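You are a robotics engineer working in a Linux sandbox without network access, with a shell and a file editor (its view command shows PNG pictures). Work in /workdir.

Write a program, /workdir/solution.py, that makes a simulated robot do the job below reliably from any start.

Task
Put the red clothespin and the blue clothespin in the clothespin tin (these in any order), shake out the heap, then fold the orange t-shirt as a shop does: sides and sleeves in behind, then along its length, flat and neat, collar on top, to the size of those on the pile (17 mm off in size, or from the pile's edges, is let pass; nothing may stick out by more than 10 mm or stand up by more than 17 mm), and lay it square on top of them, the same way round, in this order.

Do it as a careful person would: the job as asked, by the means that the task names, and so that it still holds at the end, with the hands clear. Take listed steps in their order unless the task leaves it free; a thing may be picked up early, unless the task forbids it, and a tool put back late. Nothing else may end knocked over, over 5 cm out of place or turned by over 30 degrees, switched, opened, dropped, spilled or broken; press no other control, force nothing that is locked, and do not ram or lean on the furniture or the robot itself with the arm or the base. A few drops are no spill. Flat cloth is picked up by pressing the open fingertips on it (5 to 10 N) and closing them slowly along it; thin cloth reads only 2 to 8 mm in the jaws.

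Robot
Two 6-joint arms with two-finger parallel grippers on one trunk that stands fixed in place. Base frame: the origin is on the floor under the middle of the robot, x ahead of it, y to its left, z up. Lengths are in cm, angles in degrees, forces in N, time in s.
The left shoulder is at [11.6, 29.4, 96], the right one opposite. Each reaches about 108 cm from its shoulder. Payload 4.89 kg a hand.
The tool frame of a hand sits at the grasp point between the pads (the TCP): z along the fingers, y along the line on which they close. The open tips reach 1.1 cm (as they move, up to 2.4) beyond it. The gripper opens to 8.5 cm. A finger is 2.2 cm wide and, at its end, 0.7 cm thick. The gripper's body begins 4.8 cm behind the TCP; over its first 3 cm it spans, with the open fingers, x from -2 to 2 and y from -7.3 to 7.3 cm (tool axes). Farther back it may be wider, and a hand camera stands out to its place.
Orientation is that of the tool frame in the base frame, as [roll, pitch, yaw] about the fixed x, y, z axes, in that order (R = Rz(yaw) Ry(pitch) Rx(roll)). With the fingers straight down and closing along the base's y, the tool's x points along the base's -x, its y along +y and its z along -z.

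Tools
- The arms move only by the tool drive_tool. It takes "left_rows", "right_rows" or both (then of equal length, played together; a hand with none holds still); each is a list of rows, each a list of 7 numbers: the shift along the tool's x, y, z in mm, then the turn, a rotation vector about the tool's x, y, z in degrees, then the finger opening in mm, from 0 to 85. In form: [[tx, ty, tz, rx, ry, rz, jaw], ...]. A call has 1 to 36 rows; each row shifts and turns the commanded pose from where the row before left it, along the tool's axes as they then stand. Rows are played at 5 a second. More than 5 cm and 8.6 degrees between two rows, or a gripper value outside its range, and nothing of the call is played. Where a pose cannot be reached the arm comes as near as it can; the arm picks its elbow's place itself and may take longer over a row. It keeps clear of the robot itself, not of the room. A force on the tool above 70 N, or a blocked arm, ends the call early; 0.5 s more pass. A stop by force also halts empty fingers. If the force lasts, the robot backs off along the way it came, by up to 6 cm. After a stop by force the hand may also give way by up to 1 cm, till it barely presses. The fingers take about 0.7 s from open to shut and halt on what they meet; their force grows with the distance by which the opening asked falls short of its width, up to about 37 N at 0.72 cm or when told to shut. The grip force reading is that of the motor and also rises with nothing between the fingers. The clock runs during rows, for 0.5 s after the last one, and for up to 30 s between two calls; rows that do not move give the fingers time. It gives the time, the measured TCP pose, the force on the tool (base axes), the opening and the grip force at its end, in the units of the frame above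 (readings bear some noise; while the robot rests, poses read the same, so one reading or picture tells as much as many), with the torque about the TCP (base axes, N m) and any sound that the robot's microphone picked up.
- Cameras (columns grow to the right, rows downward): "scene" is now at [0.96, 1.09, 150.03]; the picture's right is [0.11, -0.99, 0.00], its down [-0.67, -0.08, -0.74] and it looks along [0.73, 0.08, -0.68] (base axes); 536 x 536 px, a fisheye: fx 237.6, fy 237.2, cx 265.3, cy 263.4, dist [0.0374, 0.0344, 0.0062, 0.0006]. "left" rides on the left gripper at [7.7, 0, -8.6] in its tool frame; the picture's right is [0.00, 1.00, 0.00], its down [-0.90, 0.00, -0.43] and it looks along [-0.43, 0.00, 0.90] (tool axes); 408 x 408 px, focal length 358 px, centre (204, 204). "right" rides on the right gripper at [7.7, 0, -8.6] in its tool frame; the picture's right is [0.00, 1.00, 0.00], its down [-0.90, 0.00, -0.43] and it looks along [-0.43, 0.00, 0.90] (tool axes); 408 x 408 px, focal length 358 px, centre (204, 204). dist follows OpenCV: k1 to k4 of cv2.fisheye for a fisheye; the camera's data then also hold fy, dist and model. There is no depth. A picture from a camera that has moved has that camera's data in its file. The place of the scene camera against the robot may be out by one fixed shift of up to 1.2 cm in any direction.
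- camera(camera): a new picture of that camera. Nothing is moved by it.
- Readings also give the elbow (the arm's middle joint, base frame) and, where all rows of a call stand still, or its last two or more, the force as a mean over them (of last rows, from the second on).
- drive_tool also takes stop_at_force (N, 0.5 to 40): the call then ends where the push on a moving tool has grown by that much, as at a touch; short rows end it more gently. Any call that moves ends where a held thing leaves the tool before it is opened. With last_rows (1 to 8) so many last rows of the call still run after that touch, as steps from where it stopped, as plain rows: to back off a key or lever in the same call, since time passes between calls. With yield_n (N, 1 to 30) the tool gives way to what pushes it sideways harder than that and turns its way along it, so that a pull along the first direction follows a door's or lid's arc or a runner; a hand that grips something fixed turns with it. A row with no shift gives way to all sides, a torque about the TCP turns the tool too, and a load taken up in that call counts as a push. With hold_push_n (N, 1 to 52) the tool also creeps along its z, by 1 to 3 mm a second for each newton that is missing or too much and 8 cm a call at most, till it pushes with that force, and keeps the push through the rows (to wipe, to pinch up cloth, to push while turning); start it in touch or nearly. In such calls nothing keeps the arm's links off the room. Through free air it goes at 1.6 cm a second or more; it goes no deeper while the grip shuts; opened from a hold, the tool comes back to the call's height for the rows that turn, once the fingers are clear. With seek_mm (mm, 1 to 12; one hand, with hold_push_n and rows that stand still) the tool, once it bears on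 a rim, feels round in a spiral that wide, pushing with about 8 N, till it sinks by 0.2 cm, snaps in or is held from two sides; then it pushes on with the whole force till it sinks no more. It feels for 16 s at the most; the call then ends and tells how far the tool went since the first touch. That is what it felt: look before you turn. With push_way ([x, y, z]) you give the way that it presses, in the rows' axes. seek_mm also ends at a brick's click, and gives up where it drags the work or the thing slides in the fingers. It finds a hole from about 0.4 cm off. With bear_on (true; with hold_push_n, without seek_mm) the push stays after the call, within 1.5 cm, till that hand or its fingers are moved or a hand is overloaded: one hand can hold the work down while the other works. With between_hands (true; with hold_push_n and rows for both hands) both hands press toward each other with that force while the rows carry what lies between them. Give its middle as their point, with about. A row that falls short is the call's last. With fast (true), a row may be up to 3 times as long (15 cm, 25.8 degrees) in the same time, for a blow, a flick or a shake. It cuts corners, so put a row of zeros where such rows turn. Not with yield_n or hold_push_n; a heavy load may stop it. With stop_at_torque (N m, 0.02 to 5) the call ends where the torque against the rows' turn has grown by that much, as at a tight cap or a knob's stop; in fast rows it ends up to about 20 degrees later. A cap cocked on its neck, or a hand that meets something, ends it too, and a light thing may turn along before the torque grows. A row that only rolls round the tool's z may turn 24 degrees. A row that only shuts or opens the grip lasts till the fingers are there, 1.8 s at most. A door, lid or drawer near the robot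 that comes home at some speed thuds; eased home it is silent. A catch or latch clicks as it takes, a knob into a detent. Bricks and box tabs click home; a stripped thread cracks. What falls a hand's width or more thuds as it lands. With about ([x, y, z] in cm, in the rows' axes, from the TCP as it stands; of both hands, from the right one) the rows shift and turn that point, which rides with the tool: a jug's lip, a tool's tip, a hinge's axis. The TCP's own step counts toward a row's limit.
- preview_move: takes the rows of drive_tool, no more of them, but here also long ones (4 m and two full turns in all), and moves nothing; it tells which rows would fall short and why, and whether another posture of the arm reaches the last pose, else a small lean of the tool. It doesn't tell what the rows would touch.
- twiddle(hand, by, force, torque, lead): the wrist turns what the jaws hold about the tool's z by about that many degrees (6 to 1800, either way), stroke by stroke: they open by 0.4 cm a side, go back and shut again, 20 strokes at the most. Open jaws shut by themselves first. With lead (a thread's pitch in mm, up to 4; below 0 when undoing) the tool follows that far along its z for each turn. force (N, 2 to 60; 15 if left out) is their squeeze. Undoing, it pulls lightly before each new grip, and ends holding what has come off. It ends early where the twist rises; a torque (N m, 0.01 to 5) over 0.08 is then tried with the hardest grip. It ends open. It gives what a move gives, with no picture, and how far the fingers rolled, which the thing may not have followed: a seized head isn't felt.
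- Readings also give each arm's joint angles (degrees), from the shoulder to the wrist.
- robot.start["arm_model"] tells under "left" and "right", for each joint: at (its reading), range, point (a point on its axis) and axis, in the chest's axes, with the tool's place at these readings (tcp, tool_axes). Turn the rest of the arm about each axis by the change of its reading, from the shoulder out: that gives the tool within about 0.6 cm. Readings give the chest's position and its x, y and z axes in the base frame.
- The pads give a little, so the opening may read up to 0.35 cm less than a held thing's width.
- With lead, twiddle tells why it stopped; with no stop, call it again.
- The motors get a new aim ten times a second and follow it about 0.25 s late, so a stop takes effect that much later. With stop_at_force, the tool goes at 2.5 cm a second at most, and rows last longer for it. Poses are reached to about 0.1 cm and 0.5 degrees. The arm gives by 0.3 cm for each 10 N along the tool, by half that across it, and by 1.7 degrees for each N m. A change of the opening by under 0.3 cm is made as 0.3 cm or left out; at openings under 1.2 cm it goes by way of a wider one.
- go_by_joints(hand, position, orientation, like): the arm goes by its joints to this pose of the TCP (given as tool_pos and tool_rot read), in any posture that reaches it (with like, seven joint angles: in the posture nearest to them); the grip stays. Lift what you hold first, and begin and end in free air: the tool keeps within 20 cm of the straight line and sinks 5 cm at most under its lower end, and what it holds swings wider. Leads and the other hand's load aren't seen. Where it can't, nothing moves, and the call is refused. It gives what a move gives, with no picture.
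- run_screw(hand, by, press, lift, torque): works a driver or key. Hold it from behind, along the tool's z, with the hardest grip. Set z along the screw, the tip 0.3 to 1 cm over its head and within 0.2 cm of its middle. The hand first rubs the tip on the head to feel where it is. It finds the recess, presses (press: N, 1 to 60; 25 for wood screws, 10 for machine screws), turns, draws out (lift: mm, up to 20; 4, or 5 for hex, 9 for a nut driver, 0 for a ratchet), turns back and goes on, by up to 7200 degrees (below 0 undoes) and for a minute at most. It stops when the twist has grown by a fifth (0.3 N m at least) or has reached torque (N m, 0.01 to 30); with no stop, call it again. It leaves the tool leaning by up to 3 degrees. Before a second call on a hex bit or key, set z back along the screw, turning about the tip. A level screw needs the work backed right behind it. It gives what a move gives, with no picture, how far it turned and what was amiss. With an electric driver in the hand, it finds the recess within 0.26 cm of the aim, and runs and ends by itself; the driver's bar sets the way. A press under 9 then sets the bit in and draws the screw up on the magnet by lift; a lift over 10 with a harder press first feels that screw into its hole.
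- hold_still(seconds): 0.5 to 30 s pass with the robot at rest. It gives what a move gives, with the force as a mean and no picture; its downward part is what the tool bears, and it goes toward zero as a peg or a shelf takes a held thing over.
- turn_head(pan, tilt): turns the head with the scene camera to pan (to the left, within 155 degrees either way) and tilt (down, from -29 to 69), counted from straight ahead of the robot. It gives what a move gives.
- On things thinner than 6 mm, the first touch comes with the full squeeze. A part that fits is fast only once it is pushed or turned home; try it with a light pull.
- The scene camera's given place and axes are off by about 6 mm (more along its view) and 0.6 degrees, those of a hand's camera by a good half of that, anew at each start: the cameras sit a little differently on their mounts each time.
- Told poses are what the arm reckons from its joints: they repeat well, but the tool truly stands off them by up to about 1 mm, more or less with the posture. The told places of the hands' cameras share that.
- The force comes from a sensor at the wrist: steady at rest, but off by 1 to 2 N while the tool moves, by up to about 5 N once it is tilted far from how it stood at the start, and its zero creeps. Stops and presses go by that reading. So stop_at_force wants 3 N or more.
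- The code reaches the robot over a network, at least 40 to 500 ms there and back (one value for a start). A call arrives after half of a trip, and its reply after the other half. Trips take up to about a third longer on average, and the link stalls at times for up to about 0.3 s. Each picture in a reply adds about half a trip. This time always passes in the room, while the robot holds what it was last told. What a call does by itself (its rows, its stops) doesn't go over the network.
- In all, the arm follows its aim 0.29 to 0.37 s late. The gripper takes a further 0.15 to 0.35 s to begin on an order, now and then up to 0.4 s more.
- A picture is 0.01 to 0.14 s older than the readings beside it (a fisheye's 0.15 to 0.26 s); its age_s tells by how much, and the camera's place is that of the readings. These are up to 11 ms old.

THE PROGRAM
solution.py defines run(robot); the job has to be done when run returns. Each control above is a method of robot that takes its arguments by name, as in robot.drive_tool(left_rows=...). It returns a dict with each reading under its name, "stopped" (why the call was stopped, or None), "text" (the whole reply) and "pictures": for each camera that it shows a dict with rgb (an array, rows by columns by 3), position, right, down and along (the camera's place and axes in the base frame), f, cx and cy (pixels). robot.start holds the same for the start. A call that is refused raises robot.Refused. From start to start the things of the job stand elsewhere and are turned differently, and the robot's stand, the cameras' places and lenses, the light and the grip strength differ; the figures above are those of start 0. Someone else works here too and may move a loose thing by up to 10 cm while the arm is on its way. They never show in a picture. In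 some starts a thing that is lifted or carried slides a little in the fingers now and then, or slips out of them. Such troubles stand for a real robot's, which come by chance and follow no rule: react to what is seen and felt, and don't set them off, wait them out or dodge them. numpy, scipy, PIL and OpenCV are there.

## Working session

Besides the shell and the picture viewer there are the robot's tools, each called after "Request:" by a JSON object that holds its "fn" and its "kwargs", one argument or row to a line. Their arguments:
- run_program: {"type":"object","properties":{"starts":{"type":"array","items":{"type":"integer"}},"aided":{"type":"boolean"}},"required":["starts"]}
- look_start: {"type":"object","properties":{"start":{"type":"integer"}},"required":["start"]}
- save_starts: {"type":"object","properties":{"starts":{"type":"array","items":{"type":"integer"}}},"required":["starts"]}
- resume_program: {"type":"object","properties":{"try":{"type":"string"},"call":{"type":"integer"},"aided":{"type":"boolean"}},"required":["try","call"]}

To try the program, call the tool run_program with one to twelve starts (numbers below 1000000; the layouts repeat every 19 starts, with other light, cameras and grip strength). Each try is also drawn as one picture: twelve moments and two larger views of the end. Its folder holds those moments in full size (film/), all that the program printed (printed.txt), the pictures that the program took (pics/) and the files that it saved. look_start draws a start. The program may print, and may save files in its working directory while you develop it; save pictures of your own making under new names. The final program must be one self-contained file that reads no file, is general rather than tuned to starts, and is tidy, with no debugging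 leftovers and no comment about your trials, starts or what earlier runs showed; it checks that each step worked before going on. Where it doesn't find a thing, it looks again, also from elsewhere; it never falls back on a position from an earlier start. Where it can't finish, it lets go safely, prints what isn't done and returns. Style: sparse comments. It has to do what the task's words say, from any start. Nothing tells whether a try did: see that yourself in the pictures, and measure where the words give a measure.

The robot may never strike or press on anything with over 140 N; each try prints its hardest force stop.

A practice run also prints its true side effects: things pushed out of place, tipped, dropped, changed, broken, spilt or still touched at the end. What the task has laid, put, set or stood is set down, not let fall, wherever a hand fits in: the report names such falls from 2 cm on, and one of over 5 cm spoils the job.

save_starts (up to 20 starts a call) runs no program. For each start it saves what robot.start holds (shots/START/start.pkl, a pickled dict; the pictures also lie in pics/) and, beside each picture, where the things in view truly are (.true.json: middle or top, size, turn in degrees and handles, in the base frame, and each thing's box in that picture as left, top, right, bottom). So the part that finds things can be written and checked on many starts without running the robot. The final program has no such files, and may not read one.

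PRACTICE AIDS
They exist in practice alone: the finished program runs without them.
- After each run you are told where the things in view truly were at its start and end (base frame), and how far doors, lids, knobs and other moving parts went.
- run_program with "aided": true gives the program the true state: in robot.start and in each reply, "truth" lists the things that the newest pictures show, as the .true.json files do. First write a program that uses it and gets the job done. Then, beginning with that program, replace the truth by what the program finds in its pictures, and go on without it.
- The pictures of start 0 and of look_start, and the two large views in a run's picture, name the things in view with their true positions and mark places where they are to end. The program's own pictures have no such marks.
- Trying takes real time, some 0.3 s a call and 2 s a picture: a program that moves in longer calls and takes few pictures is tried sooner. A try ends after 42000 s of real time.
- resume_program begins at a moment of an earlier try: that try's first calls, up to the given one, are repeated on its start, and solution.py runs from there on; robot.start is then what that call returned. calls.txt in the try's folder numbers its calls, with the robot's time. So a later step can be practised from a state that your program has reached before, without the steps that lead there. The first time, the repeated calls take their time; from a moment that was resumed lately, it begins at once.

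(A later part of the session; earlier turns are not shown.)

View /tmp/o.png

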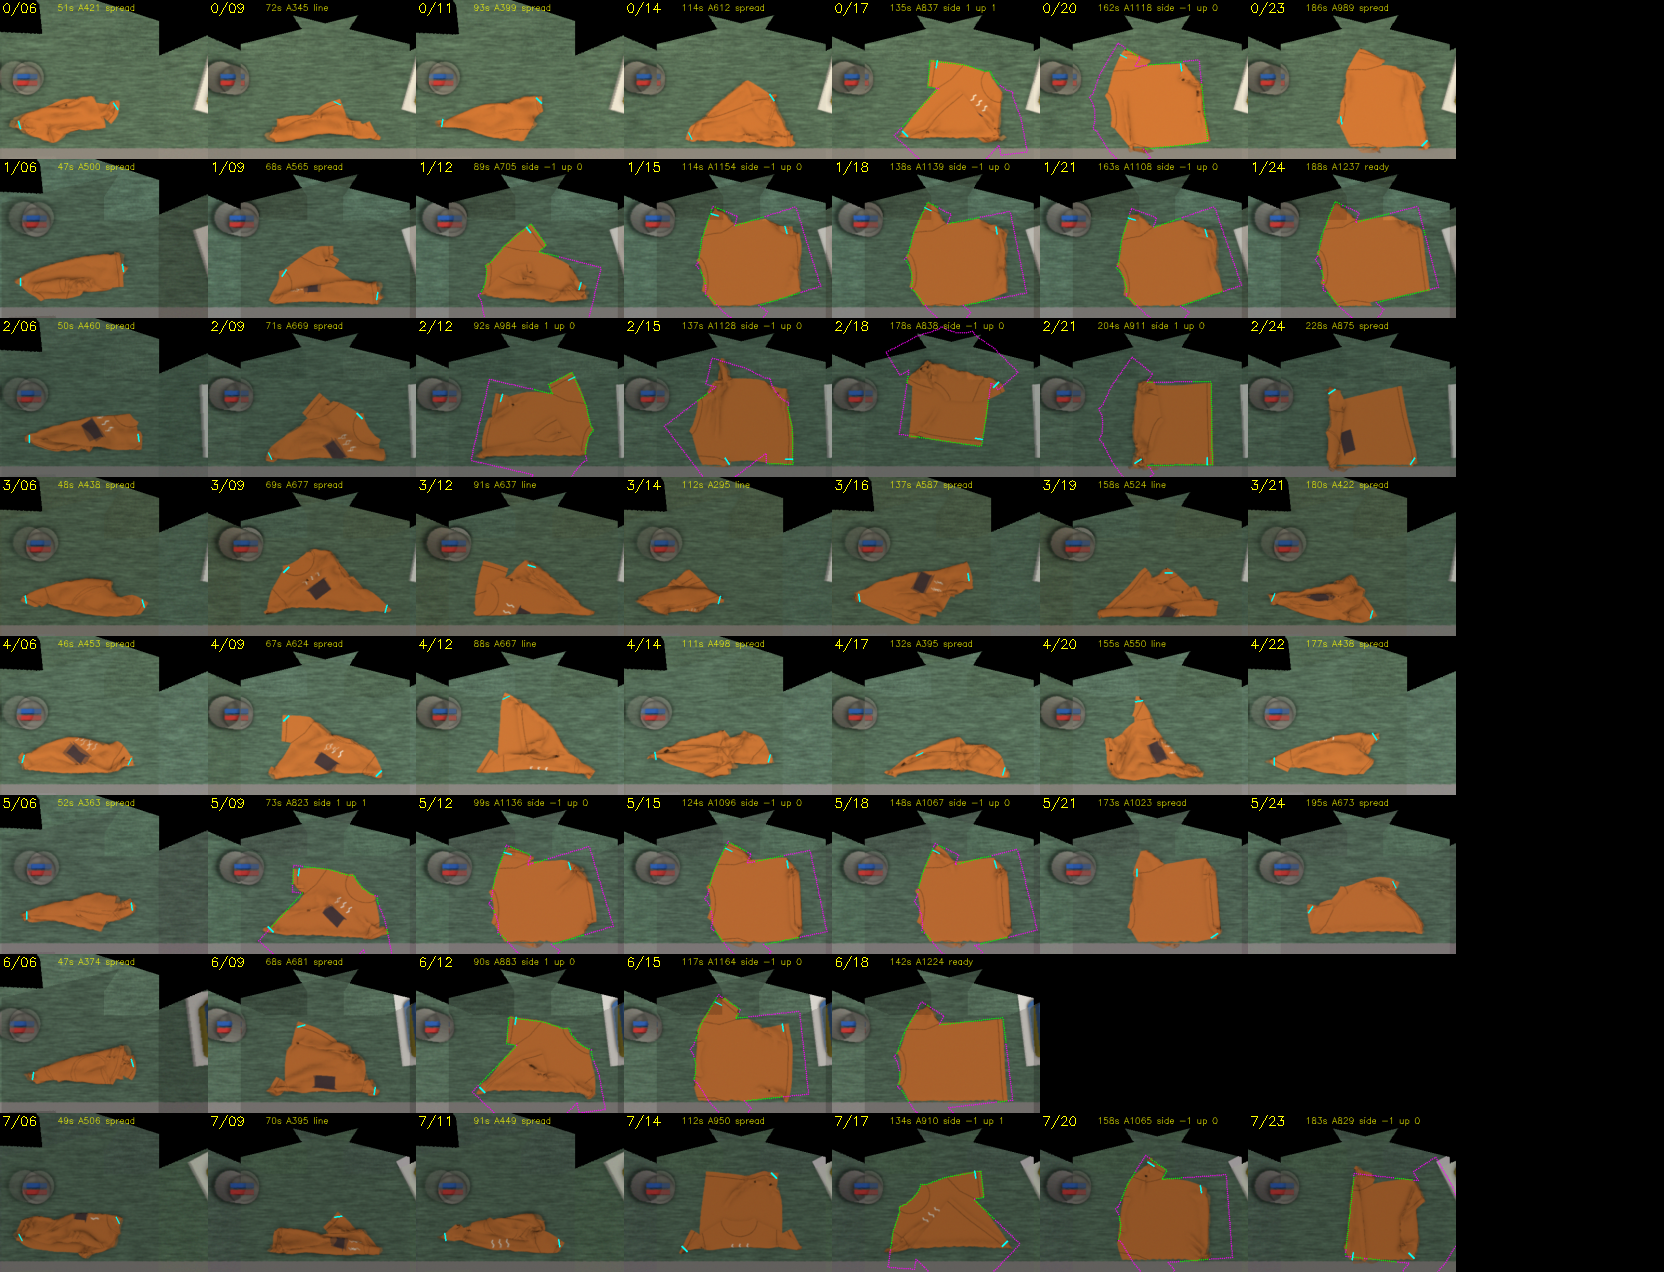

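```bash
cd /workdir/dev; ls; wc -l src/*; cat src/00_core.py
```

```text
build.py
cloth.py
devmain.py
e1.py
e2.py
e3.py
e4.py
e5.py
geo.py
jit.py
kin.py
lib0.py
mock.py
mounts.pkl
old_fold.py
old_handle.py
piles.pkl
rows.py
sheet.py
sheet2.py
sim.py
sol.py
src
t2.py
t_pins.py
util.py
world.py
  402 src/00_core.py
   52 src/05_calib.py
  137 src/10_pins.py
  160 src/20_sight.py
  170 src/30_hands.py
  233 src/40_unfold.py
  111 src/50_fold.py
  153 src/60_stack.py
 1418 total
import contextlib
import copy
import itertools

import cv2
import numpy as np
from scipy import ndimage, optimize, spatial, stats
from scipy.spatial.transform import Rotation
import time, pickle  #dbg
T0 = time.time()  #dbg
V = {}  #dbg

HANDS = ("left", "right")
OTHER = {"left": "right", "right": "left"}
SIDE = {"left": 1.0, "right": -1.0}
TABLE_Z = 74.0
TABLE = (58.0, 126.0, -59.0, 59.0)
TIP = 2.4
GIVE = 0.03
UP = np.array([0.0, 0.0, 1.0])


class Trouble(Exception):
    """A step could not be carried out."""


def unit(v):
    v = np.asarray(v, float)
    return v / (np.linalg.norm(v, axis=-1, keepdims=True) + 1e-12)


def heading(v):
    return float(np.degrees(np.arctan2(v[1], v[0])))


def way(angle):
    return np.array([np.cos(np.radians(angle)), np.sin(np.radians(angle))])


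def wrap(angle, period=360.0):
    return (angle + period / 2) % period - period / 2


def above(xy, height=0.0):
    return np.array([xy[0], xy[1], TABLE_Z + height])


def turn(axis, angle):
    return Rotation.from_rotvec(unit(axis) * np.radians(angle)).as_matrix()


def fingers_down(yaw=0.0, lean=0.0, toward=None):
    """Tool axes; at yaw 0 the jaws close along y. The tips lean toward the given heading."""
    x, y = way(yaw if toward is None else toward)
    return turn([y, -x, 0], lean) @ turn(UP, yaw) @ np.diag([-1.0, 1.0, -1.0])


def attitude(rot):
    """Lean (a level rotation vector) and yaw of tool axes, in degrees."""
    lean = unit(np.cross(-UP, rot[:, 2])) * np.arccos(np.clip(-rot[2, 2], -1, 1))
    upright = Rotation.from_rotvec(-lean).as_matrix() @ rot
    return np.array([*np.degrees(lean[:2]), wrap(heading(-upright[:, 0]) + 10) - 10])


def blend(first, second, share):
    """Tool axes in between; the yaw never passes through half a turn, where the wrist ends."""
    x, y, yaw = (1 - share) * attitude(first) + share * attitude(second)
    return Rotation.from_rotvec([x, y, 0], degrees=True).as_matrix() @ fingers_down(yaw)


def angle_between(first, second):
    return np.degrees(np.arccos(np.clip((np.trace(first.T @ second) - 1) / 2, -1, 1)))


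class Arm:
    """Kinematics of one arm, from the robot's own model."""

    def __init__(self, model, chest):
        self.used = [i for i, axis in enumerate(model["axis"]) if np.any(axis)]
        self.zero = np.radians(np.array(model["at"])[self.used])
        self.limits = np.radians(np.array(model["range"])[self.used])
        self.points = np.array(model["point"])[self.used] + chest
        self.axes = unit(np.array(model["axis"])[self.used])
        self.tcp = np.array(model["tcp"]) + chest
        self.tool = Rotation.from_matrix(np.array(model["tool_axes"]).T).as_matrix()
        self.foot, self.yaw = self.points[0, :2], attitude(self.tool)[2]

    def forward(self, q):
        rot, shift, points, axes = np.eye(3), np.zeros(3), [], []
        steps = Rotation.from_rotvec(self.axes * (q - self.zero)[:, None]).as_matrix()
        for point, axis, step in zip(self.points, self.axes, steps):
            points.append(rot @ point + shift)
            axes.append(rot @ axis)
            shift = shift + rot @ (point - step @ point)
            rot = rot @ step
        return rot @ self.tcp + shift, rot @ self.tool, np.array(points), np.array(axes)

    def solve(self, tcp, rot):
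        q = self.zero + np.r_[np.zeros(5), 0.7 * self.axes[5, 2] * np.radians(attitude(rot)[2] - self.yaw)]
        for _ in range(40):
            here, axes_now, points, axes = self.forward(q)
            miss = np.r_[tcp - here, 30 * Rotation.from_matrix(rot @ axes_now.T).as_rotvec()]
            if np.abs(miss).max() < 0.05:
                return q
            jac = np.vstack([np.cross(axes, here - points).T, 30 * axes.T])
            step = np.linalg.solve(jac.T @ jac + np.eye(6), jac.T @ miss)
            q = np.clip(q + step * min(1.0, 0.35 / np.abs(step).max()), *self.limits.T)
        return None

    def balls(self, tip, rot):
        """Spheres (x, y, z, radius) that cover the arm at this pose; None if it is out of reach or meets the table."""
        q = self.solve(tip - TIP * rot[:, 2], rot)
        if q is None or q[2] < np.radians(14):
            return None
        tcp, _, (_, shoulder, elbow, wrist, bend, flange), axes = self.forward(q)
        along = rot[:, 2]
        upper = elbow + axes[1] * ((shoulder - elbow) @ axes[1])
        links = ((shoulder, upper, 6), (upper, elbow, 6.5), (elbow, wrist, 4.8), (wrist, bend, 5),
                 (bend + 0.3 * (bend - flange), flange, 5), (flange - 3 * along, tcp - 9 * along, 5),
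                 (tcp - 9 * along, tcp + rot @ [7.7, 0, -9.5], 3.2), (tcp + rot @ [0, -4, -6], tcp + rot @ [0, 4, -6], 2.5),
                 (tcp - 5 * along, tcp, 2.5))
        shares = np.linspace(0, 1, 9)[:, None]
        balls = np.vstack([np.c_[start + shares * (end - start), np.full(9, radius)] for start, end, radius in links])
        x, _, z, radius = balls[:-18].T
        return None if np.any((z - radius < TABLE_Z + 1) & (x + radius > TABLE[0])) else balls

    def reaches(self, tip, rot):
        return self.balls(tip, rot) is not None


def gap(first, second):
    """Clearance between two sets of spheres."""
    if first is None or second is None:
        return -np.inf
    return (np.linalg.norm(first[:, None, :3] - second[:, :3], axis=-1) - first[:, 3:] - second[:, 3]).min()


class Picture:
    """One camera picture with its geometry."""

    def __init__(self, data, tool=None, opening=None):
        self.rgb = np.ascontiguousarray(data["rgb"], np.uint8)
        self.place = np.array(data["position"], float)
        self.axes = np.array([data["right"], data["down"], data["along"]], float).T
        self.focal = np.array([data["f"], data.get("fy", data["f"])], float)
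        self.centre = np.array([data["cx"], data["cy"]], float) - 0.5
        self.dist = data["dist"] if data.get("model") == "fisheye" else None
        self.clear = np.ones(self.rgb.shape[:2], np.uint8)
        if tool is not None:
            self.hide_fingers(*tool, opening)

    def hide_fingers(self, tip, rot, opening):
        end, gap = 0.3 - 1.3 * (opening / 8.5) ** 2.8, opening / 2
        pad = ((1.4, gap - 0.4, end), (1.4, gap + 1.2, end), (1.4, gap - 0.4, -6), (1.7, gap + 2.0, end - 3), (1.9, gap + 2.2, -6))
        knuckle = ((2.2, gap + 1.0, end - 4), (2.2, gap + 3.0, end - 4), (2.2, gap + 5.0, -6.2), (2.2, gap + 1.0, -6.2))
        for side in (1, -1):
            for part in (pad, knuckle):
                corners = np.array([(x * half, side * y, z) for x in (1, -1) for half, y, z in part])
                hull = cv2.convexHull(self.project(tip + corners @ rot.T).astype(np.int32))
                cv2.fillConvexPoly(self.clear, hull, 0)

    def project(self, points):
        local = (np.asarray(points, float) - self.place) @ self.axes
        flat, depth = local[..., :2], local[..., 2:]
        if self.dist is None:
            return self.centre + self.focal * flat / np.maximum(depth, 0.5)
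        radius = np.linalg.norm(flat, axis=-1, keepdims=True) + 1e-9
        angle = np.arctan2(radius, depth)
        bent = angle * (1 + sum(k * angle ** (2 * i + 2) for i, k in enumerate(self.dist)))
        return self.centre + self.focal * flat * bent / radius

    def rays(self, pixels):
        flat = (np.asarray(pixels, float) - self.centre) / self.focal
        if self.dist is None:
            return unit(np.concatenate([flat, np.ones_like(flat[..., :1])], -1)) @ self.axes.T
        bent = np.linalg.norm(flat, axis=-1, keepdims=True) + 1e-9
        angle = bent.copy()
        for _ in range(12):
            angle = bent / (1 + sum(k * angle ** (2 * i + 2) for i, k in enumerate(self.dist)))
        return np.concatenate([flat / bent * np.sin(angle), np.cos(angle)], -1) @ self.axes.T

    def on_plane(self, pixels, height=0.0):
        rays = self.rays(pixels)
        return (self.place + rays * (TABLE_Z + height - self.place[2]) / rays[..., 2:])[..., :2]


class Grid:
    """A map of the table seen from above: rows run along -x, columns along -y."""

    def __init__(self, box=TABLE, cell=0.2):
        self.corner, self.cell = np.array([box[1], box[3]], float), cell
        self.shape = (int((box[1] - box[0]) / cell), int((box[3] - box[2]) / cell))
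        self.xy = self.place(np.stack(np.indices(self.shape), -1))

    def place(self, cells):
        return self.corner - np.asarray(cells, float) * self.cell

    def cells(self, xy):
        return (self.corner - np.asarray(xy, float)) / self.cell

    def read(self, layer, xy):
        return ndimage.map_coordinates(layer, np.moveaxis(self.cells(np.atleast_2d(xy)), -1, 0), order=1, mode="nearest")

    def view(self, picture, height=0.0):
        """The picture laid on a level plane, and where it shows that plane."""
        points = np.dstack([self.xy, np.full(self.shape, TABLE_Z + height)])
        u, v = np.moveaxis(picture.project(points).astype(np.float32), -1, 0)
        rgb = cv2.remap(picture.rgb.astype(np.float32), u, v, cv2.INTER_LINEAR, borderMode=cv2.BORDER_REPLICATE)
        return rgb, cv2.remap(picture.clear, u, v, cv2.INTER_NEAREST) > 0


def tints(rgb):
    """Redness and blueness (log ratios to green), and brightness."""
    logs = np.log(np.asarray(rgb, np.float32) + 4)
    return logs[..., 0] - logs[..., 1], logs[..., 2] - logs[..., 1], np.max(rgb, -1)


def blobs(mask, least=1):
    count, labels, stats, _ = cv2.connectedComponentsWithStats(mask.astype(np.uint8))
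    order = sorted(range(1, count), key=lambda i: -stats[i, cv2.CC_STAT_AREA])
    return [labels == i for i in order if stats[i, cv2.CC_STAT_AREA] >= least]


def disc(radius):
    return cv2.getStructuringElement(cv2.MORPH_ELLIPSE, (2 * int(radius) + 1,) * 2)


def morph(mask, operation, radius):
    return cv2.morphologyEx(mask.astype(np.uint8), operation, disc(radius)) > 0


class Rig:
    """Moves the hands by fingertip poses in the base frame, and takes pictures."""

    def __init__(self, robot):
        self.robot, self.now = robot, robot.start
        chest = np.array(self.now["chest position"], float)
        model = self.now.get("arm_model") or DEV_MODEL  #dbg
        self.arms = {h: Arm(model[h], chest) for h in HANDS}  #dbg
        #rel self.arms = {h: Arm(self.now["arm_model"][h], chest) for h in HANDS}
        self.jaw = {h: min(85.0, 10 * self.width(h)) for h in HANDS}
        self.mount = {h: np.zeros(6) for h in HANDS}
        self.shots, self.truth = 0, {}  #dbg
        for h in HANDS:  #dbg
            if self.now[h + "_finger_force"] > 8: self.jaw[h] = 0.0  #dbg

    def pose(self, hand):
        rot = Rotation.from_euler("xyz", self.now[hand + "_tool_rot"], degrees=True).as_matrix()
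        return np.array(self.now[hand + "_tool_pos"], float) + TIP * rot[:, 2], rot

    def tip(self, hand):
        return self.pose(hand)[0]

    def width(self, hand):
        return float(self.now[hand + "_grip_width"])

    def force(self, hand):
        return np.array(self.now[hand + "_contact_force"], float)

    def holds(self, hand):
        return self.jaw[hand] == 0 and self.width(hand) > 0.04

    def give(self, hand):
        """How far the commanded pose lies beyond a hand that presses on the table."""
        push = self.force(hand)[2]
        pressing = push > 2 and self.tip(hand)[2] < TABLE_Z + 8
        return -UP * min(push * GIVE, 0.45) * pressing

    def play(self, tracks, **options):
        """Plays one (tip, axes, jaw) per row and hand; tells why it stopped, if it did."""
        for first in range(0, len(next(iter(tracks.values()))), 36):
            rows = {}
            for hand, track in tracks.items():
                tip, rot = self.pose(hand)
                tip = tip + self.give(hand)
                rows[hand + "_rows"] = []
                for new_tip, new_rot, jaw in track[first:first + 36]:
                    shift = rot.T @ (new_tip - tip - TIP * (new_rot[:, 2] - rot[:, 2]))
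                    twist = Rotation.from_matrix(rot.T @ new_rot).as_rotvec(degrees=True)
                    rows[hand + "_rows"].append([float(v) for v in (*10 * shift, *twist, np.clip(jaw, 0, 85))])
                    tip, rot, self.jaw[hand] = new_tip, new_rot, jaw
            self.now = self.robot.drive_tool(**rows, **options)
            for hand in tracks: self.say("  drive%d %s" % (len(rows[hand + "_rows"]), options or ""), hand)  #dbg
            if self.now["stopped"]: print("  stopped:", self.now["stopped"])  #dbg
            extra = [l for l in self.now["text"].split("\n") if l and not l.startswith(("t:", "left_", "right_", "left joints", "right joints", "chest", "head", "truth", "stopped"))]  #dbg
            if extra: print("  text:", extra)  #dbg
            if self.now["stopped"] or "out of reach" in self.now["text"]:
                return self.now["stopped"] or "out of reach"
        return None

    def tracks(self, routes, step=4.5, swing=8.3, start=None):
        """Rows through the waypoints (tip, axes, jaw) of each hand; None keeps a value."""
        last = {h: (*(start[h] if start else self.pose(h)), self.jaw[h]) for h in routes}
        tracks = {h: [] for h in routes}
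        for k in range(max(len(route) for route in routes.values())):
            goal, count = {}, 1
            for hand, route in routes.items():
                given = [*(route[k] if k < len(route) else ()), None, None, None]
                goal[hand] = [old if new is None else np.array(new, float) for old, new in zip(last[hand], given)]
                change = attitude(goal[hand][1]) - attitude(last[hand][1])
                length = np.linalg.norm(goal[hand][0] - last[hand][0]) + TIP * np.radians(np.linalg.norm(change[:2]))
                count = max(count, int(np.ceil(max(length / step, np.linalg.norm(change) / swing))))
            while True:
                shares = np.linspace(0, 1, count + 1)
                rots = {h: [blend(last[h][1], goal[h][1], u) for u in shares] for h in routes}
                if all(angle_between(a, b) <= swing for h in routes for a, b in zip(rots[h], rots[h][1:])):
                    break
                count += 1
            for hand in routes:
                tip, (new_tip, _, jaw) = last[hand][0], goal[hand]
                tracks[hand] += [(tip + u * (new_tip - tip), rot, float(jaw)) for u, rot in zip(shares[1:], rots[hand][1:])]
            last = goal
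        return tracks

    def clear(self, routes, start=None, margin=3.0):
        """Whether the arms can follow the routes and keep off each other. Arms not in start don't count."""
        poses = dict(start or {h: self.pose(h) for h in HANDS})
        balls = {h: self.arms[h].balls(*pose) for h, pose in poses.items()}
        if len(balls) == 2 and not start:
            margin = min(margin, max(gap(*balls.values()), 0.5) - 0.5)
        tracks = self.tracks(routes, 7, 18, poses)
        for row in reversed(list(zip(*tracks.values()))):
            balls.update({h: self.arms[h].balls(tip, rot) for h, (tip, rot, _) in zip(tracks, row)})
            if any(balls[h] is None for h in tracks):
                return False
            if len(balls) == 2 and all(b is not None for b in balls.values()) and gap(*balls.values()) < margin:
                return False
        return True

    def rest(self, hand):
        return above((56, 44 * SIDE[hand]), 30), fingers_down(attitude(self.pose(hand)[1])[2])

    def lifted(self, hand, tip, rot):
        """A waypoint over a pose at the table, drawn in if the arm is at full stretch."""
        inward = unit(self.arms[hand].foot - tip[:2])
        places = [above(tip[:2] + back * inward, 8) for back in (0, 1, 2, 4, 7)]
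        return next((place for place in places if self.arms[hand].reaches(place + [0.5, 0, 1], rot)), places[-1]), rot

    def travel(self, goals):
        """Brings empty hands to their goals through free air; a hand without one makes way if need be."""
        rise = {h: [self.lifted(h, *self.pose(h))] for h in HANDS if self.tip(h)[2] < TABLE_Z + 6.5}
        rest = {h: self.rest(h) for h in HANDS}
        plans = [{h: [goals[h]] for h in goals}, {h: [goals.get(h, rest[h])] for h in HANDS}]
        plans.append({h: [(tip + np.r_[9 * unit(self.arms[h].foot - tip[:2]), 0], *more), goals[h]] for h, (tip, *more) in goals.items()})
        for first in HANDS:
            plans.append({h: [goals.get(h, rest[h])] if h == first else [(), goals.get(h, ())] for h in HANDS})
            plans.append({h: [rest[h]] * (1 if h == first else 2) + [goals.get(h, ())] for h in HANDS})
        for margin in (7.0, 2.5):
            for plan in plans:
                routes = {h: rise.get(h, [()] * bool(rise)) + plan.get(h, []) for h in HANDS if h in plan or h in rise}
                if self.clear(routes, margin=margin):
                    stopped = self.move(routes)
                    if stopped:
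                        raise Trouble(stopped)
                    return
        raise Trouble("no clear way for the arms")

    def move(self, routes, step=4.5, swing=8.3, **options):
        return self.play(self.tracks(routes, step, swing), **options)

    def go(self, hand, tip=None, rot=None, jaw=None, **options):
        return self.move({hand: [(tip, rot, jaw)]}, **options)

    def set_jaws(self, hands, openings, **options):
        rows = [[0.0] * 6 + [float(jaw)] for jaw in openings]
        self.now = self.robot.drive_tool(**{h + "_rows": rows for h in hands}, **options)
        self.jaw.update({h: float(openings[-1]) for h in hands})
        for hand in hands: self.say("  jaws %s %s" % (list(openings), options or ""), hand)  #dbg
        if self.now["stopped"]: print("  stopped:", self.now["stopped"])  #dbg

    def look(self, camera):
        reply = self.robot.camera(camera=camera)
        data = reply["pictures"][camera]
        self.keep(camera, reply)  #dbg
        if camera == "scene":
            return Picture(data)
        picture = remounted(Picture(data), self.mount[camera])
        picture.hide_fingers(*self.pose(camera), self.width(camera))
        return picture

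    def keep(self, camera, reply):  #dbg
        things = reply.get("truth") or []  #dbg
        things = things.get("things") if isinstance(things, dict) else things  #dbg
        fresh = {t["name"]: t for t in things}  #dbg
        self.truth.update(fresh)  #dbg
        if "mesh" in fresh: self.shots += 1; return  #dbg
        with open("shot_%03d_%s.pkl" % (self.shots, camera), "wb") as f:  #dbg
            pickle.dump({"camera": camera, "data": reply["pictures"][camera], "truth": fresh, "mount": dict(self.mount), "now": {k: v for k, v in self.now.items() if k not in ("pictures", "arm_model")}}, f)  #dbg
        t = fresh.get("orange t-shirt")  #dbg
        print("  shot", self.shots, camera, t and (t["own_corners"], t["neck"], t["lies_open"], t["top_z"]))  #dbg
        self.shots += 1  #dbg

    def say(self, tag, hand):  #dbg
        print("[%.1f|%.0f]" % (self.now["t"], time.time() - T0), tag, hand, self.tip(hand).round(2).tolist(), self.now[hand + "_tool_rot"], "F", self.now[hand + "_contact_force"], "w", self.width(hand), self.now[hand + "_finger_force"], flush=True)  #dbg


def remounted(picture, error):
    """The picture with its camera shifted and turned, in the camera's own axes."""
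    moved = copy.copy(picture)
    moved.place = picture.place + picture.axes @ error[:3]
    moved.axes = picture.axes @ Rotation.from_rotvec(error[3:]).as_matrix()
    return moved
```

```bash
cd /workdir/dev; cat src/20_sight.py src/30_hands.py
```

```text
# Half the shirt's outline: along it from the hem, and across from its middle.
HEM, ARMPIT, CUFF_LOW, CUFF, SHOULDER, COLLAR_BASE, COLLAR = np.array(
    [(0, 16), (24.8, 16), (22.5, 19.2), (30.4, 25.7), (38.4, 14.7), (42, 7.2), (43.4, 6)])
HALF = np.array([(0, 0), HEM, ARMPIT, CUFF_LOW, CUFF, SHOULDER, COLLAR_BASE, COLLAR, (42.3, 3.5), (41.9, 0)])
PILE_HEIGHT = 4.5


def square_to(v):
    """The direction a quarter turn to the left."""
    return np.stack([-v[..., 1], v[..., 0]], -1)


def placed(points, pose):
    along = way(pose[2])
    return pose[:2] + np.asarray(points, float) @ np.array([along, square_to(along)])


def local(points, pose):
    along = way(pose[2])
    return (np.asarray(points, float) - pose[:2]) @ np.array([along, square_to(along)]).T


def resampled(loop, spacing, smooth=1):
    """Evenly spaced points of a closed line, with their outward normals."""
    loop = loop if cv2.contourArea(loop.astype(np.float32), True) > 0 else loop[::-1]
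    loop = np.vstack([loop, loop[:1]])
    run = np.r_[0, np.cumsum(np.linalg.norm(np.diff(loop, axis=0), axis=1))]
    marks = np.arange(spacing / 2, run[-1], spacing)
    points = np.stack([np.interp(marks, run, values) for values in loop.T], -1)
    return points, square_to(unit(np.roll(points, smooth, 0) - np.roll(points, -smooth, 0)))


def outline_of(mask, grid):
    loop = max(cv2.findContours(mask.astype(np.uint8), cv2.RETR_EXTERNAL, cv2.CHAIN_APPROX_NONE)[0], key=len)
    edge, normal = resampled(ndimage.gaussian_filter1d(grid.place(loop[:, 0, ::-1]), 1, axis=0, mode="wrap"), 0.4, 2)
    return edge + 0.5 * grid.cell * normal, normal


PATTERN = np.vstack([HALF, HALF[-2:0:-1] * [1, -1]])
PATTERN_AREA = cv2.contourArea(PATTERN.astype(np.float32))
SEAM, SEAM_NORMAL = resampled(PATTERN, 0.8)


def orange(rgb):
    red, blue, _ = tints(rgb)
    return (red > 0.3) & (red - blue > 0.7) & (blue < -0.1 - 0.3 * red)


class Sight:
    """The shirt's outline on a level plane: what every picture that shows a place takes for cloth."""

    grid = Grid((52, *TABLE[1:]))

    def __init__(self, pictures, height=0.3):
        grid = self.grid
        cloth, plain, shown = np.ones(grid.shape, bool), np.zeros(grid.shape, bool), np.zeros(grid.shape, bool)
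        self.rgb = np.zeros((*grid.shape, 3), np.float32)  #dbg
        for picture in pictures:
            rgb, seen = grid.view(picture, height)
            self.rgb[seen] = np.where(shown[seen, None], (self.rgb[seen] + rgb[seen]) / 2, rgb[seen])  #dbg
            rgb = cv2.GaussianBlur(rgb, (0, 0), 0.7)
            dyed = orange(rgb) & seen
            parts = blobs(morph(dyed, cv2.MORPH_OPEN, 2), 25 / grid.cell ** 2)
            near = morph(morph(sum(parts, np.zeros(grid.shape)), cv2.MORPH_CLOSE, 22), cv2.MORPH_DILATE, 2)
            inside = morph(near, cv2.MORPH_ERODE, 3)
            cloth &= ~seen | (near & dyed) | (inside & (tints(rgb)[0] > -0.03))
            plain |= dyed
            shown |= seen
        found = blobs(morph(cloth & shown, cv2.MORPH_OPEN, 1), 60 / grid.cell ** 2)
        if not found:
            raise Trouble("the t-shirt is not in view")
        self.mask = ndimage.binary_fill_holes(found[0])
        self.points = grid.xy[self.mask]
        self.middle, self.area = self.points.mean(0), len(self.points) * grid.cell ** 2
        self.depth = grid.cell * (ndimage.distance_transform_edt(self.mask) - ndimage.distance_transform_edt(~self.mask))
        self.ink = grid.xy[morph((self.depth > 0.7) & cloth & ~plain, cv2.MORPH_OPEN, 1)]
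        self.whole = not (morph(self.mask, cv2.MORPH_DILATE, 2) & ~shown).any()
        self.edge, self.normal = outline_of(self.mask, grid)
        self.tree = spatial.cKDTree(np.c_[self.edge, 2 * self.normal])

    def misfit(self, pose):
        """For each point of the pattern's outline, how far the nearest edge of like direction is, and which."""
        return self.tree.query(np.c_[placed(SEAM, pose), 2 * placed(SEAM_NORMAL, pose * [0, 0, 1])])

    def refined(self, pose):
        for reach in (3, 2, 2, 1.5, 1.2, 1, 1, 1):
            distance, nearest = self.misfit(pose)
            points, normal = placed(SEAM, pose), self.normal[nearest]
            weight = np.exp(-0.5 * (distance / reach) ** 2)[:, None]
            rows = weight * np.c_[normal, np.radians((square_to(points - pose[:2]) * normal).sum(1))]
            misses = weight[:, 0] * ((self.edge[nearest] - points) * normal).sum(1)
            pose = pose + np.linalg.solve(rows.T @ rows + 0.02 * np.eye(3), rows.T @ misses)
        return pose

    def beyond(self, pose):
        """The area of cloth that lies outside the pattern."""
        corners = np.round(self.grid.cells(placed(PATTERN, pose))[:, ::-1]).astype(np.int32)
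        rest = cv2.polylines(cv2.fillPoly(self.mask.astype(np.uint8), [corners], 0), [corners], True, 0, 10)
        return rest.sum() * self.grid.cell ** 2

    def fits(self):
        """Poses (hem's middle, heading to the collar) at which the pattern follows the edge, best first."""
        guesses = []
        for angle in range(0, 360, 6):
            spin = np.array([0, 0, angle])
            i, j = np.nonzero(self.normal[::2] @ placed(SEAM_NORMAL, spin).T > 0.96)
            shifts = self.edge[::2][i] - placed(SEAM, spin)[j] - self.middle
            votes = ndimage.gaussian_filter(np.histogram2d(*shifts.T, 100, [(-50, 50)] * 2)[0], 1)
            peaks = np.argwhere((votes == ndimage.maximum_filter(votes, 7)) & (votes > 0.8 * votes.max()))
            guesses += [(votes[tuple(peak)], np.r_[self.middle + peak - 49.5, angle]) for peak in peaks]
        scored = []
        for _, pose in sorted(guesses, key=lambda guess: -guess[0])[:30]:
            pose = self.refined(pose)
            if all(np.abs(placed(PATTERN, pose) - placed(PATTERN, other)).max() > 3 for _, other in scored):
                scored.append((0.8 * np.exp(-self.misfit(pose)[0] ** 2).sum() - 0.1 * self.beyond(pose), pose))
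        return sorted(scored, key=lambda fit: -fit[0])


def extent(edge, angle):
    """The rectangle round an outline: its pose (middle of the near end, heading), length and width."""
    points = local(edge, np.array([0, 0, angle]))
    low, high = points.min(0), points.max(0)
    return np.r_[placed((low[0], (low[1] + high[1]) / 2), np.array([0, 0, angle])), angle], *(high - low)


def side_line(edge, pose, side, start, end):
    """Slope and offset of the straight line along one side of an outline, in the pose's axes."""
    along, across = local(edge, pose).T
    chosen = (along > start) & (along < end) & (side * across > 3)
    if chosen.sum() < 8:
        raise Trouble("the cloth has no straight side")
    return stats.siegelslopes(across[chosen], along[chosen])[:2]


def squared(edge, angle):
    """The rectangle round a folded shirt that runs with its two sides."""
    pose, length, _ = extent(edge, angle)
    slope = np.mean([side_line(edge, pose, side, 0.12 * length, 0.8 * length)[0] for side in (1, -1)])
    return extent(edge, angle + np.degrees(np.arctan(slope)))


def find_pile(picture):
    """The top shirt of the pile: its pose (middle of the fold, heading to the collar), length and width, or None."""
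    grid = Grid()
    rgb, seen = grid.view(picture, PILE_HEIGHT - 1.1)
    red, blue, _ = tints(cv2.GaussianBlur(rgb, (0, 0), 0.7))
    found = blobs(morph((blue - red > 0.42) & (blue > 0.05) & seen, cv2.MORPH_CLOSE, 2), 150 / grid.cell ** 2)
    if not found:
        return None
    edge = outline_of(ndimage.binary_fill_holes(found[0]), grid)[0]
    _, sides, angle = cv2.minAreaRect(edge.astype(np.float32))
    ends = [squared(edge, wrap(angle + 90 * (sides[0] < sides[1]) + half)) for half in (0, 180)]

    def notch(end):
        along, across = local(edge, end[0]).T
        return end[1] - along[np.abs(across) < 1.5].max()

    return max(ends, key=notch)


MAX_YAW = 150.0
PINCH_FORCE = 5.5
LEAN_STEPS = sorted((10.0 * np.array(step) for step in itertools.product(range(-9, 10), repeat=2)), key=np.linalg.norm)


def heel(rot):
    """From the lowest edge of the fingertips to their middle."""
    return 1.1 * rot[:, 0] * np.clip(rot[2, 0] / 0.15, -1, 1)


def yaw_of(rot):
    return attitude(rot)[2]


def lean_of(rot):
    """The way in which the tips lean, as long as the lean in degrees."""
    return unit(rot[:2, 2]) * np.degrees(np.arccos(np.clip(-rot[2, 2], -1, 1)))


class Hands(Rig):
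    """What the hands can do with cloth."""

    def leaning(self, hand, tip, yaw, least=0):
        """A waypoint at this yaw that leans outward just enough to reach the place."""
        arm = self.arms[hand]
        for lean in range(least, 76, 5):
            rot = fingers_down(np.clip(yaw, -MAX_YAW + 15, MAX_YAW - 15), lean, heading(tip[:2] - arm.foot))
            if arm.reaches(tip + [1.5, 0, 1], rot):
                break
        return tip, rot

    def survey(self, middle=(78, 10), height=46, level=0.3):
        """The shirt as both hand cameras see it, from either side."""
        x = min(middle[0], 70 + 0.7 * (46 - height))
        y = np.clip(middle[1], -10, 22)
        self.travel({h: (*self.leaning(h, above((x, y + SIDE[h] * max(0.45 * height, 15)), height), -90 * SIDE[h]), 85) for h in HANDS})
        sight = Sight([self.look(h) for h in HANDS], level)
        show(self, sight)  #dbg
        return sight

    def pinch_poses(self, hand, xy, closing, yaw=0.0, tips=None):
        """Poses with both fingertips level on the place, each with its cost.

        The best closes along the given heading, is near the given yaw and leans its tips along `tips`.
        """
        arm, choices = self.arms[hand], []
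        out = xy - arm.foot
        for off in range(-180, 180, 15):
            turned = wrap(closing - 90 + off)
            wanted = 0 if tips is None else tips @ way(turned)
            for lean in range(-48, 49, 8):
                if abs(turned) <= MAX_YAW and np.linalg.norm(out) < 94 + 0.45 * lean * (way(turned) @ unit(out)):
                    cost = 0.7 * abs(lean - wanted) + 0.6 * abs(wrap(off, 180)) + 0.3 * max(abs(turned - yaw) - 45, 0)
                    choices.append((cost, turned, lean))
        for cost, turned, lean in sorted(choices):
            rot = fingers_down(turned, lean)
            tip = above(xy) + heel(rot)
            balls = arm.balls(tip, rot)
            if balls is not None and arm.reaches(tip + 7 * UP, rot):
                yield cost, (tip, rot), balls

    def pinch_plans(self, grips):
        """Poses for the grips at which the arms keep off each other, best first."""
        choices = [list(itertools.islice(self.pinch_poses(h, *grip), 60 if len(grips) > 1 else 1)) for h, grip in grips.items()]
        for chosen in sorted(itertools.product(*choices), key=lambda pair: sum(c[0] for c in pair)):
            if len(chosen) == 1 or gap(chosen[0][2], chosen[1][2]) > 4:
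                yield {h: c[1] for h, c in zip(grips, chosen)}

    def plan_pinch(self, grips):
        return next(self.pinch_plans(grips), None)

    def leans(self, hand, tip, yaw, wanted):
        """Poses at a place that the arm reaches, the nearest to the wanted lean of the tips first."""
        arm = self.arms[hand]
        for off in LEAN_STEPS:
            lean = np.linalg.norm(wanted + off)
            rot = fingers_down(yaw, lean, heading(wanted + off)) if lean < 67 else None
            if rot is not None and np.linalg.norm(tip[:2] - 26 * rot[:2, 2] - arm.foot) < 95:
                balls = arm.balls(tip, rot)
                if balls is not None and arm.reaches(tip + [0.4, 0, 1], rot):
                    yield off @ off, (tip, rot), balls

    def plan_pair(self, wishes):
        """Poses of both hands as near to their wishes (place, yaw, lean) as the arms allow, or None."""
        for count in (2, 25):
            choices = [list(itertools.islice(self.leans(h, *wishes[h]), count)) for h in HANDS]
            for left, right in sorted(itertools.product(*choices), key=lambda pair: pair[0][0] + pair[1][0]):
                if gap(left[2], right[2]) > 4.5:
                    return {"left": left[1], "right": right[1]}
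        return None

    def plan_route(self, poses, wishes):
        """Clear routes from the poses through a row of wishes for each hand, or None."""
        routes = {h: [] for h in HANDS}
        for pair in zip(wishes["left"], wishes["right"]):
            found = self.plan_pair(dict(zip(HANDS, pair)))
            if found is None:
                return None
            for hand in HANDS:
                routes[hand].append(found[hand])
        return routes if self.clear(routes, poses, 2.5) else None

    def pressed(self, hand, force):
        """Where to command a hand that touches the table so that it presses with this force."""
        return self.tip(hand) + self.give(hand) + UP * np.clip((self.force(hand)[2] - force) * GIVE, -0.35, 0.6)

    def stroke(self, places, openings, still=(0, 0), thickness=0):
        """Runs the jaws through the openings, one a row; the finger that lies toward `still` stays in place.

        The slight sway keeps the rows from waiting for the fingers.
        """
        tracks = {}
        for hand, tip in places.items():
            rot = self.pose(hand)[1]
            follow = np.r_[rot[:2, 1] * np.clip(2 * rot[:2, 1] @ still, -1, 1), -abs(rot[2, 1])] / 20
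            before = np.maximum([self.jaw[hand], *openings], thickness)
            tracks[hand] = [(tip + 0.04 * (-1) ** i * rot[:, 0] + (before[0] - before[i]) * follow, rot, jaw) for i, jaw in enumerate(openings)]
        self.play(tracks)

    def hover(self, poses, opening):
        """Brings the hands over their places; a hand that has none, and holds nothing, makes way."""
        goals = {h: (*self.lifted(h, *pose), opening) for h, pose in poses.items()}
        if any(self.holds(h) for h in HANDS):
            self.move({h: [goal] for h, goal in goals.items()})
        else:
            self.travel({h: goals.get(h, self.rest(h)) for h in HANDS})

    def pinch(self, poses, opening=26, still=(0, 0)):
        """Presses the open fingertips on the cloth and closes them along it."""
        self.hover(poses, opening)
        self.move({h: [(tip + z * UP,) for z in (4.2, 1.5, 0.4, 0)] for h, (tip, _) in poses.items()})
        self.stroke({h: self.pressed(h, PINCH_FORCE) for h in poses}, opening * np.array([1, 0.78, 0.56, 0, 0, 0]), still)

    def let_go(self, hands, smooth=True):
        """Opens the fingertips on the cloth, which undoes the pinch, and lifts them off it."""
        if smooth:
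            self.move({h: [(above(self.tip(h), heel(self.pose(h)[1])[2] + 0.1),)] for h in hands}, step=0.6)
            self.stroke({h: self.pressed(h, 3) for h in hands}, (0, 14, 22, 30, 30))
        else:
            self.stroke({h: self.tip(h) for h in hands}, (22, 22))

    def carry(self, routes, **options):
        """Moves what the hands hold, and makes sure that they still do."""
        stopped = self.move(routes, **options)
        if not all(self.holds(h) for h in routes):
            raise Trouble("the cloth is not in the fingers")
        if stopped and "stop_at_force" not in options:
            raise Trouble(stopped)

    def pull_taut(self):
        """Draws the hands apart until the cloth is straight between them; gives their distance."""
        line = self.tip("left") - self.tip("right")
        room = (56 - np.linalg.norm(line)) / 2
        self.carry({h: [(self.tip(h) + SIDE[h] * room * unit(line),)] for h in HANDS}, step=0.5, stop_at_force=3)
        return np.linalg.norm(self.tip("left") - self.tip("right")) - V.get("slack", 1.0)

    def shake(self, places):
        swings = [np.array([-3.0, 0, -2.0]) * k for k in (0, 2, 2, 0, 0, 2, 2, 0, 0)]
        self.play({h: [(tip + swing, self.pose(h)[1], 0) for swing in swings] for h, tip in places.items()}, fast=True)


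def show(rig, sight, pose=None, marks=(), text=""):  #dbg
    im = np.clip(sight.rgb, 0, 255).astype(np.uint8); px = lambda xy: np.round(sight.grid.cells(np.asarray(xy)[..., :2])[..., ::-1]).astype(np.int32)  #dbg
    if pose is not None:  #dbg
        for p, d in zip(px(placed(SEAM, pose)), sight.misfit(pose)[0]): cv2.circle(im, tuple(map(int, p)), 1, (0, 255, 0) if d < 1 else (255, 0, 255), -1)  #dbg
    for xy, closing, *_ in marks: cv2.polylines(im, [px([xy + 1.4 * way(closing), xy - 1.4 * way(closing)])], 0, (0, 255, 255), 2)  #dbg
    cv2.putText(im, "%.0fs A%.0f %s" % (rig.now["t"], sight.area, text), (130, 75), 0, 0.55, (255, 255, 0), 1)  #dbg
    cv2.imwrite("top_%03d.png" % rig.shots, im[55:, 20:420, ::-1] if sight.middle[1] > -8 else im[55:, 190:, ::-1]); print("SIGHT", rig.shots, round(sight.area), sight.whole, text, flush=True)  #dbg
```

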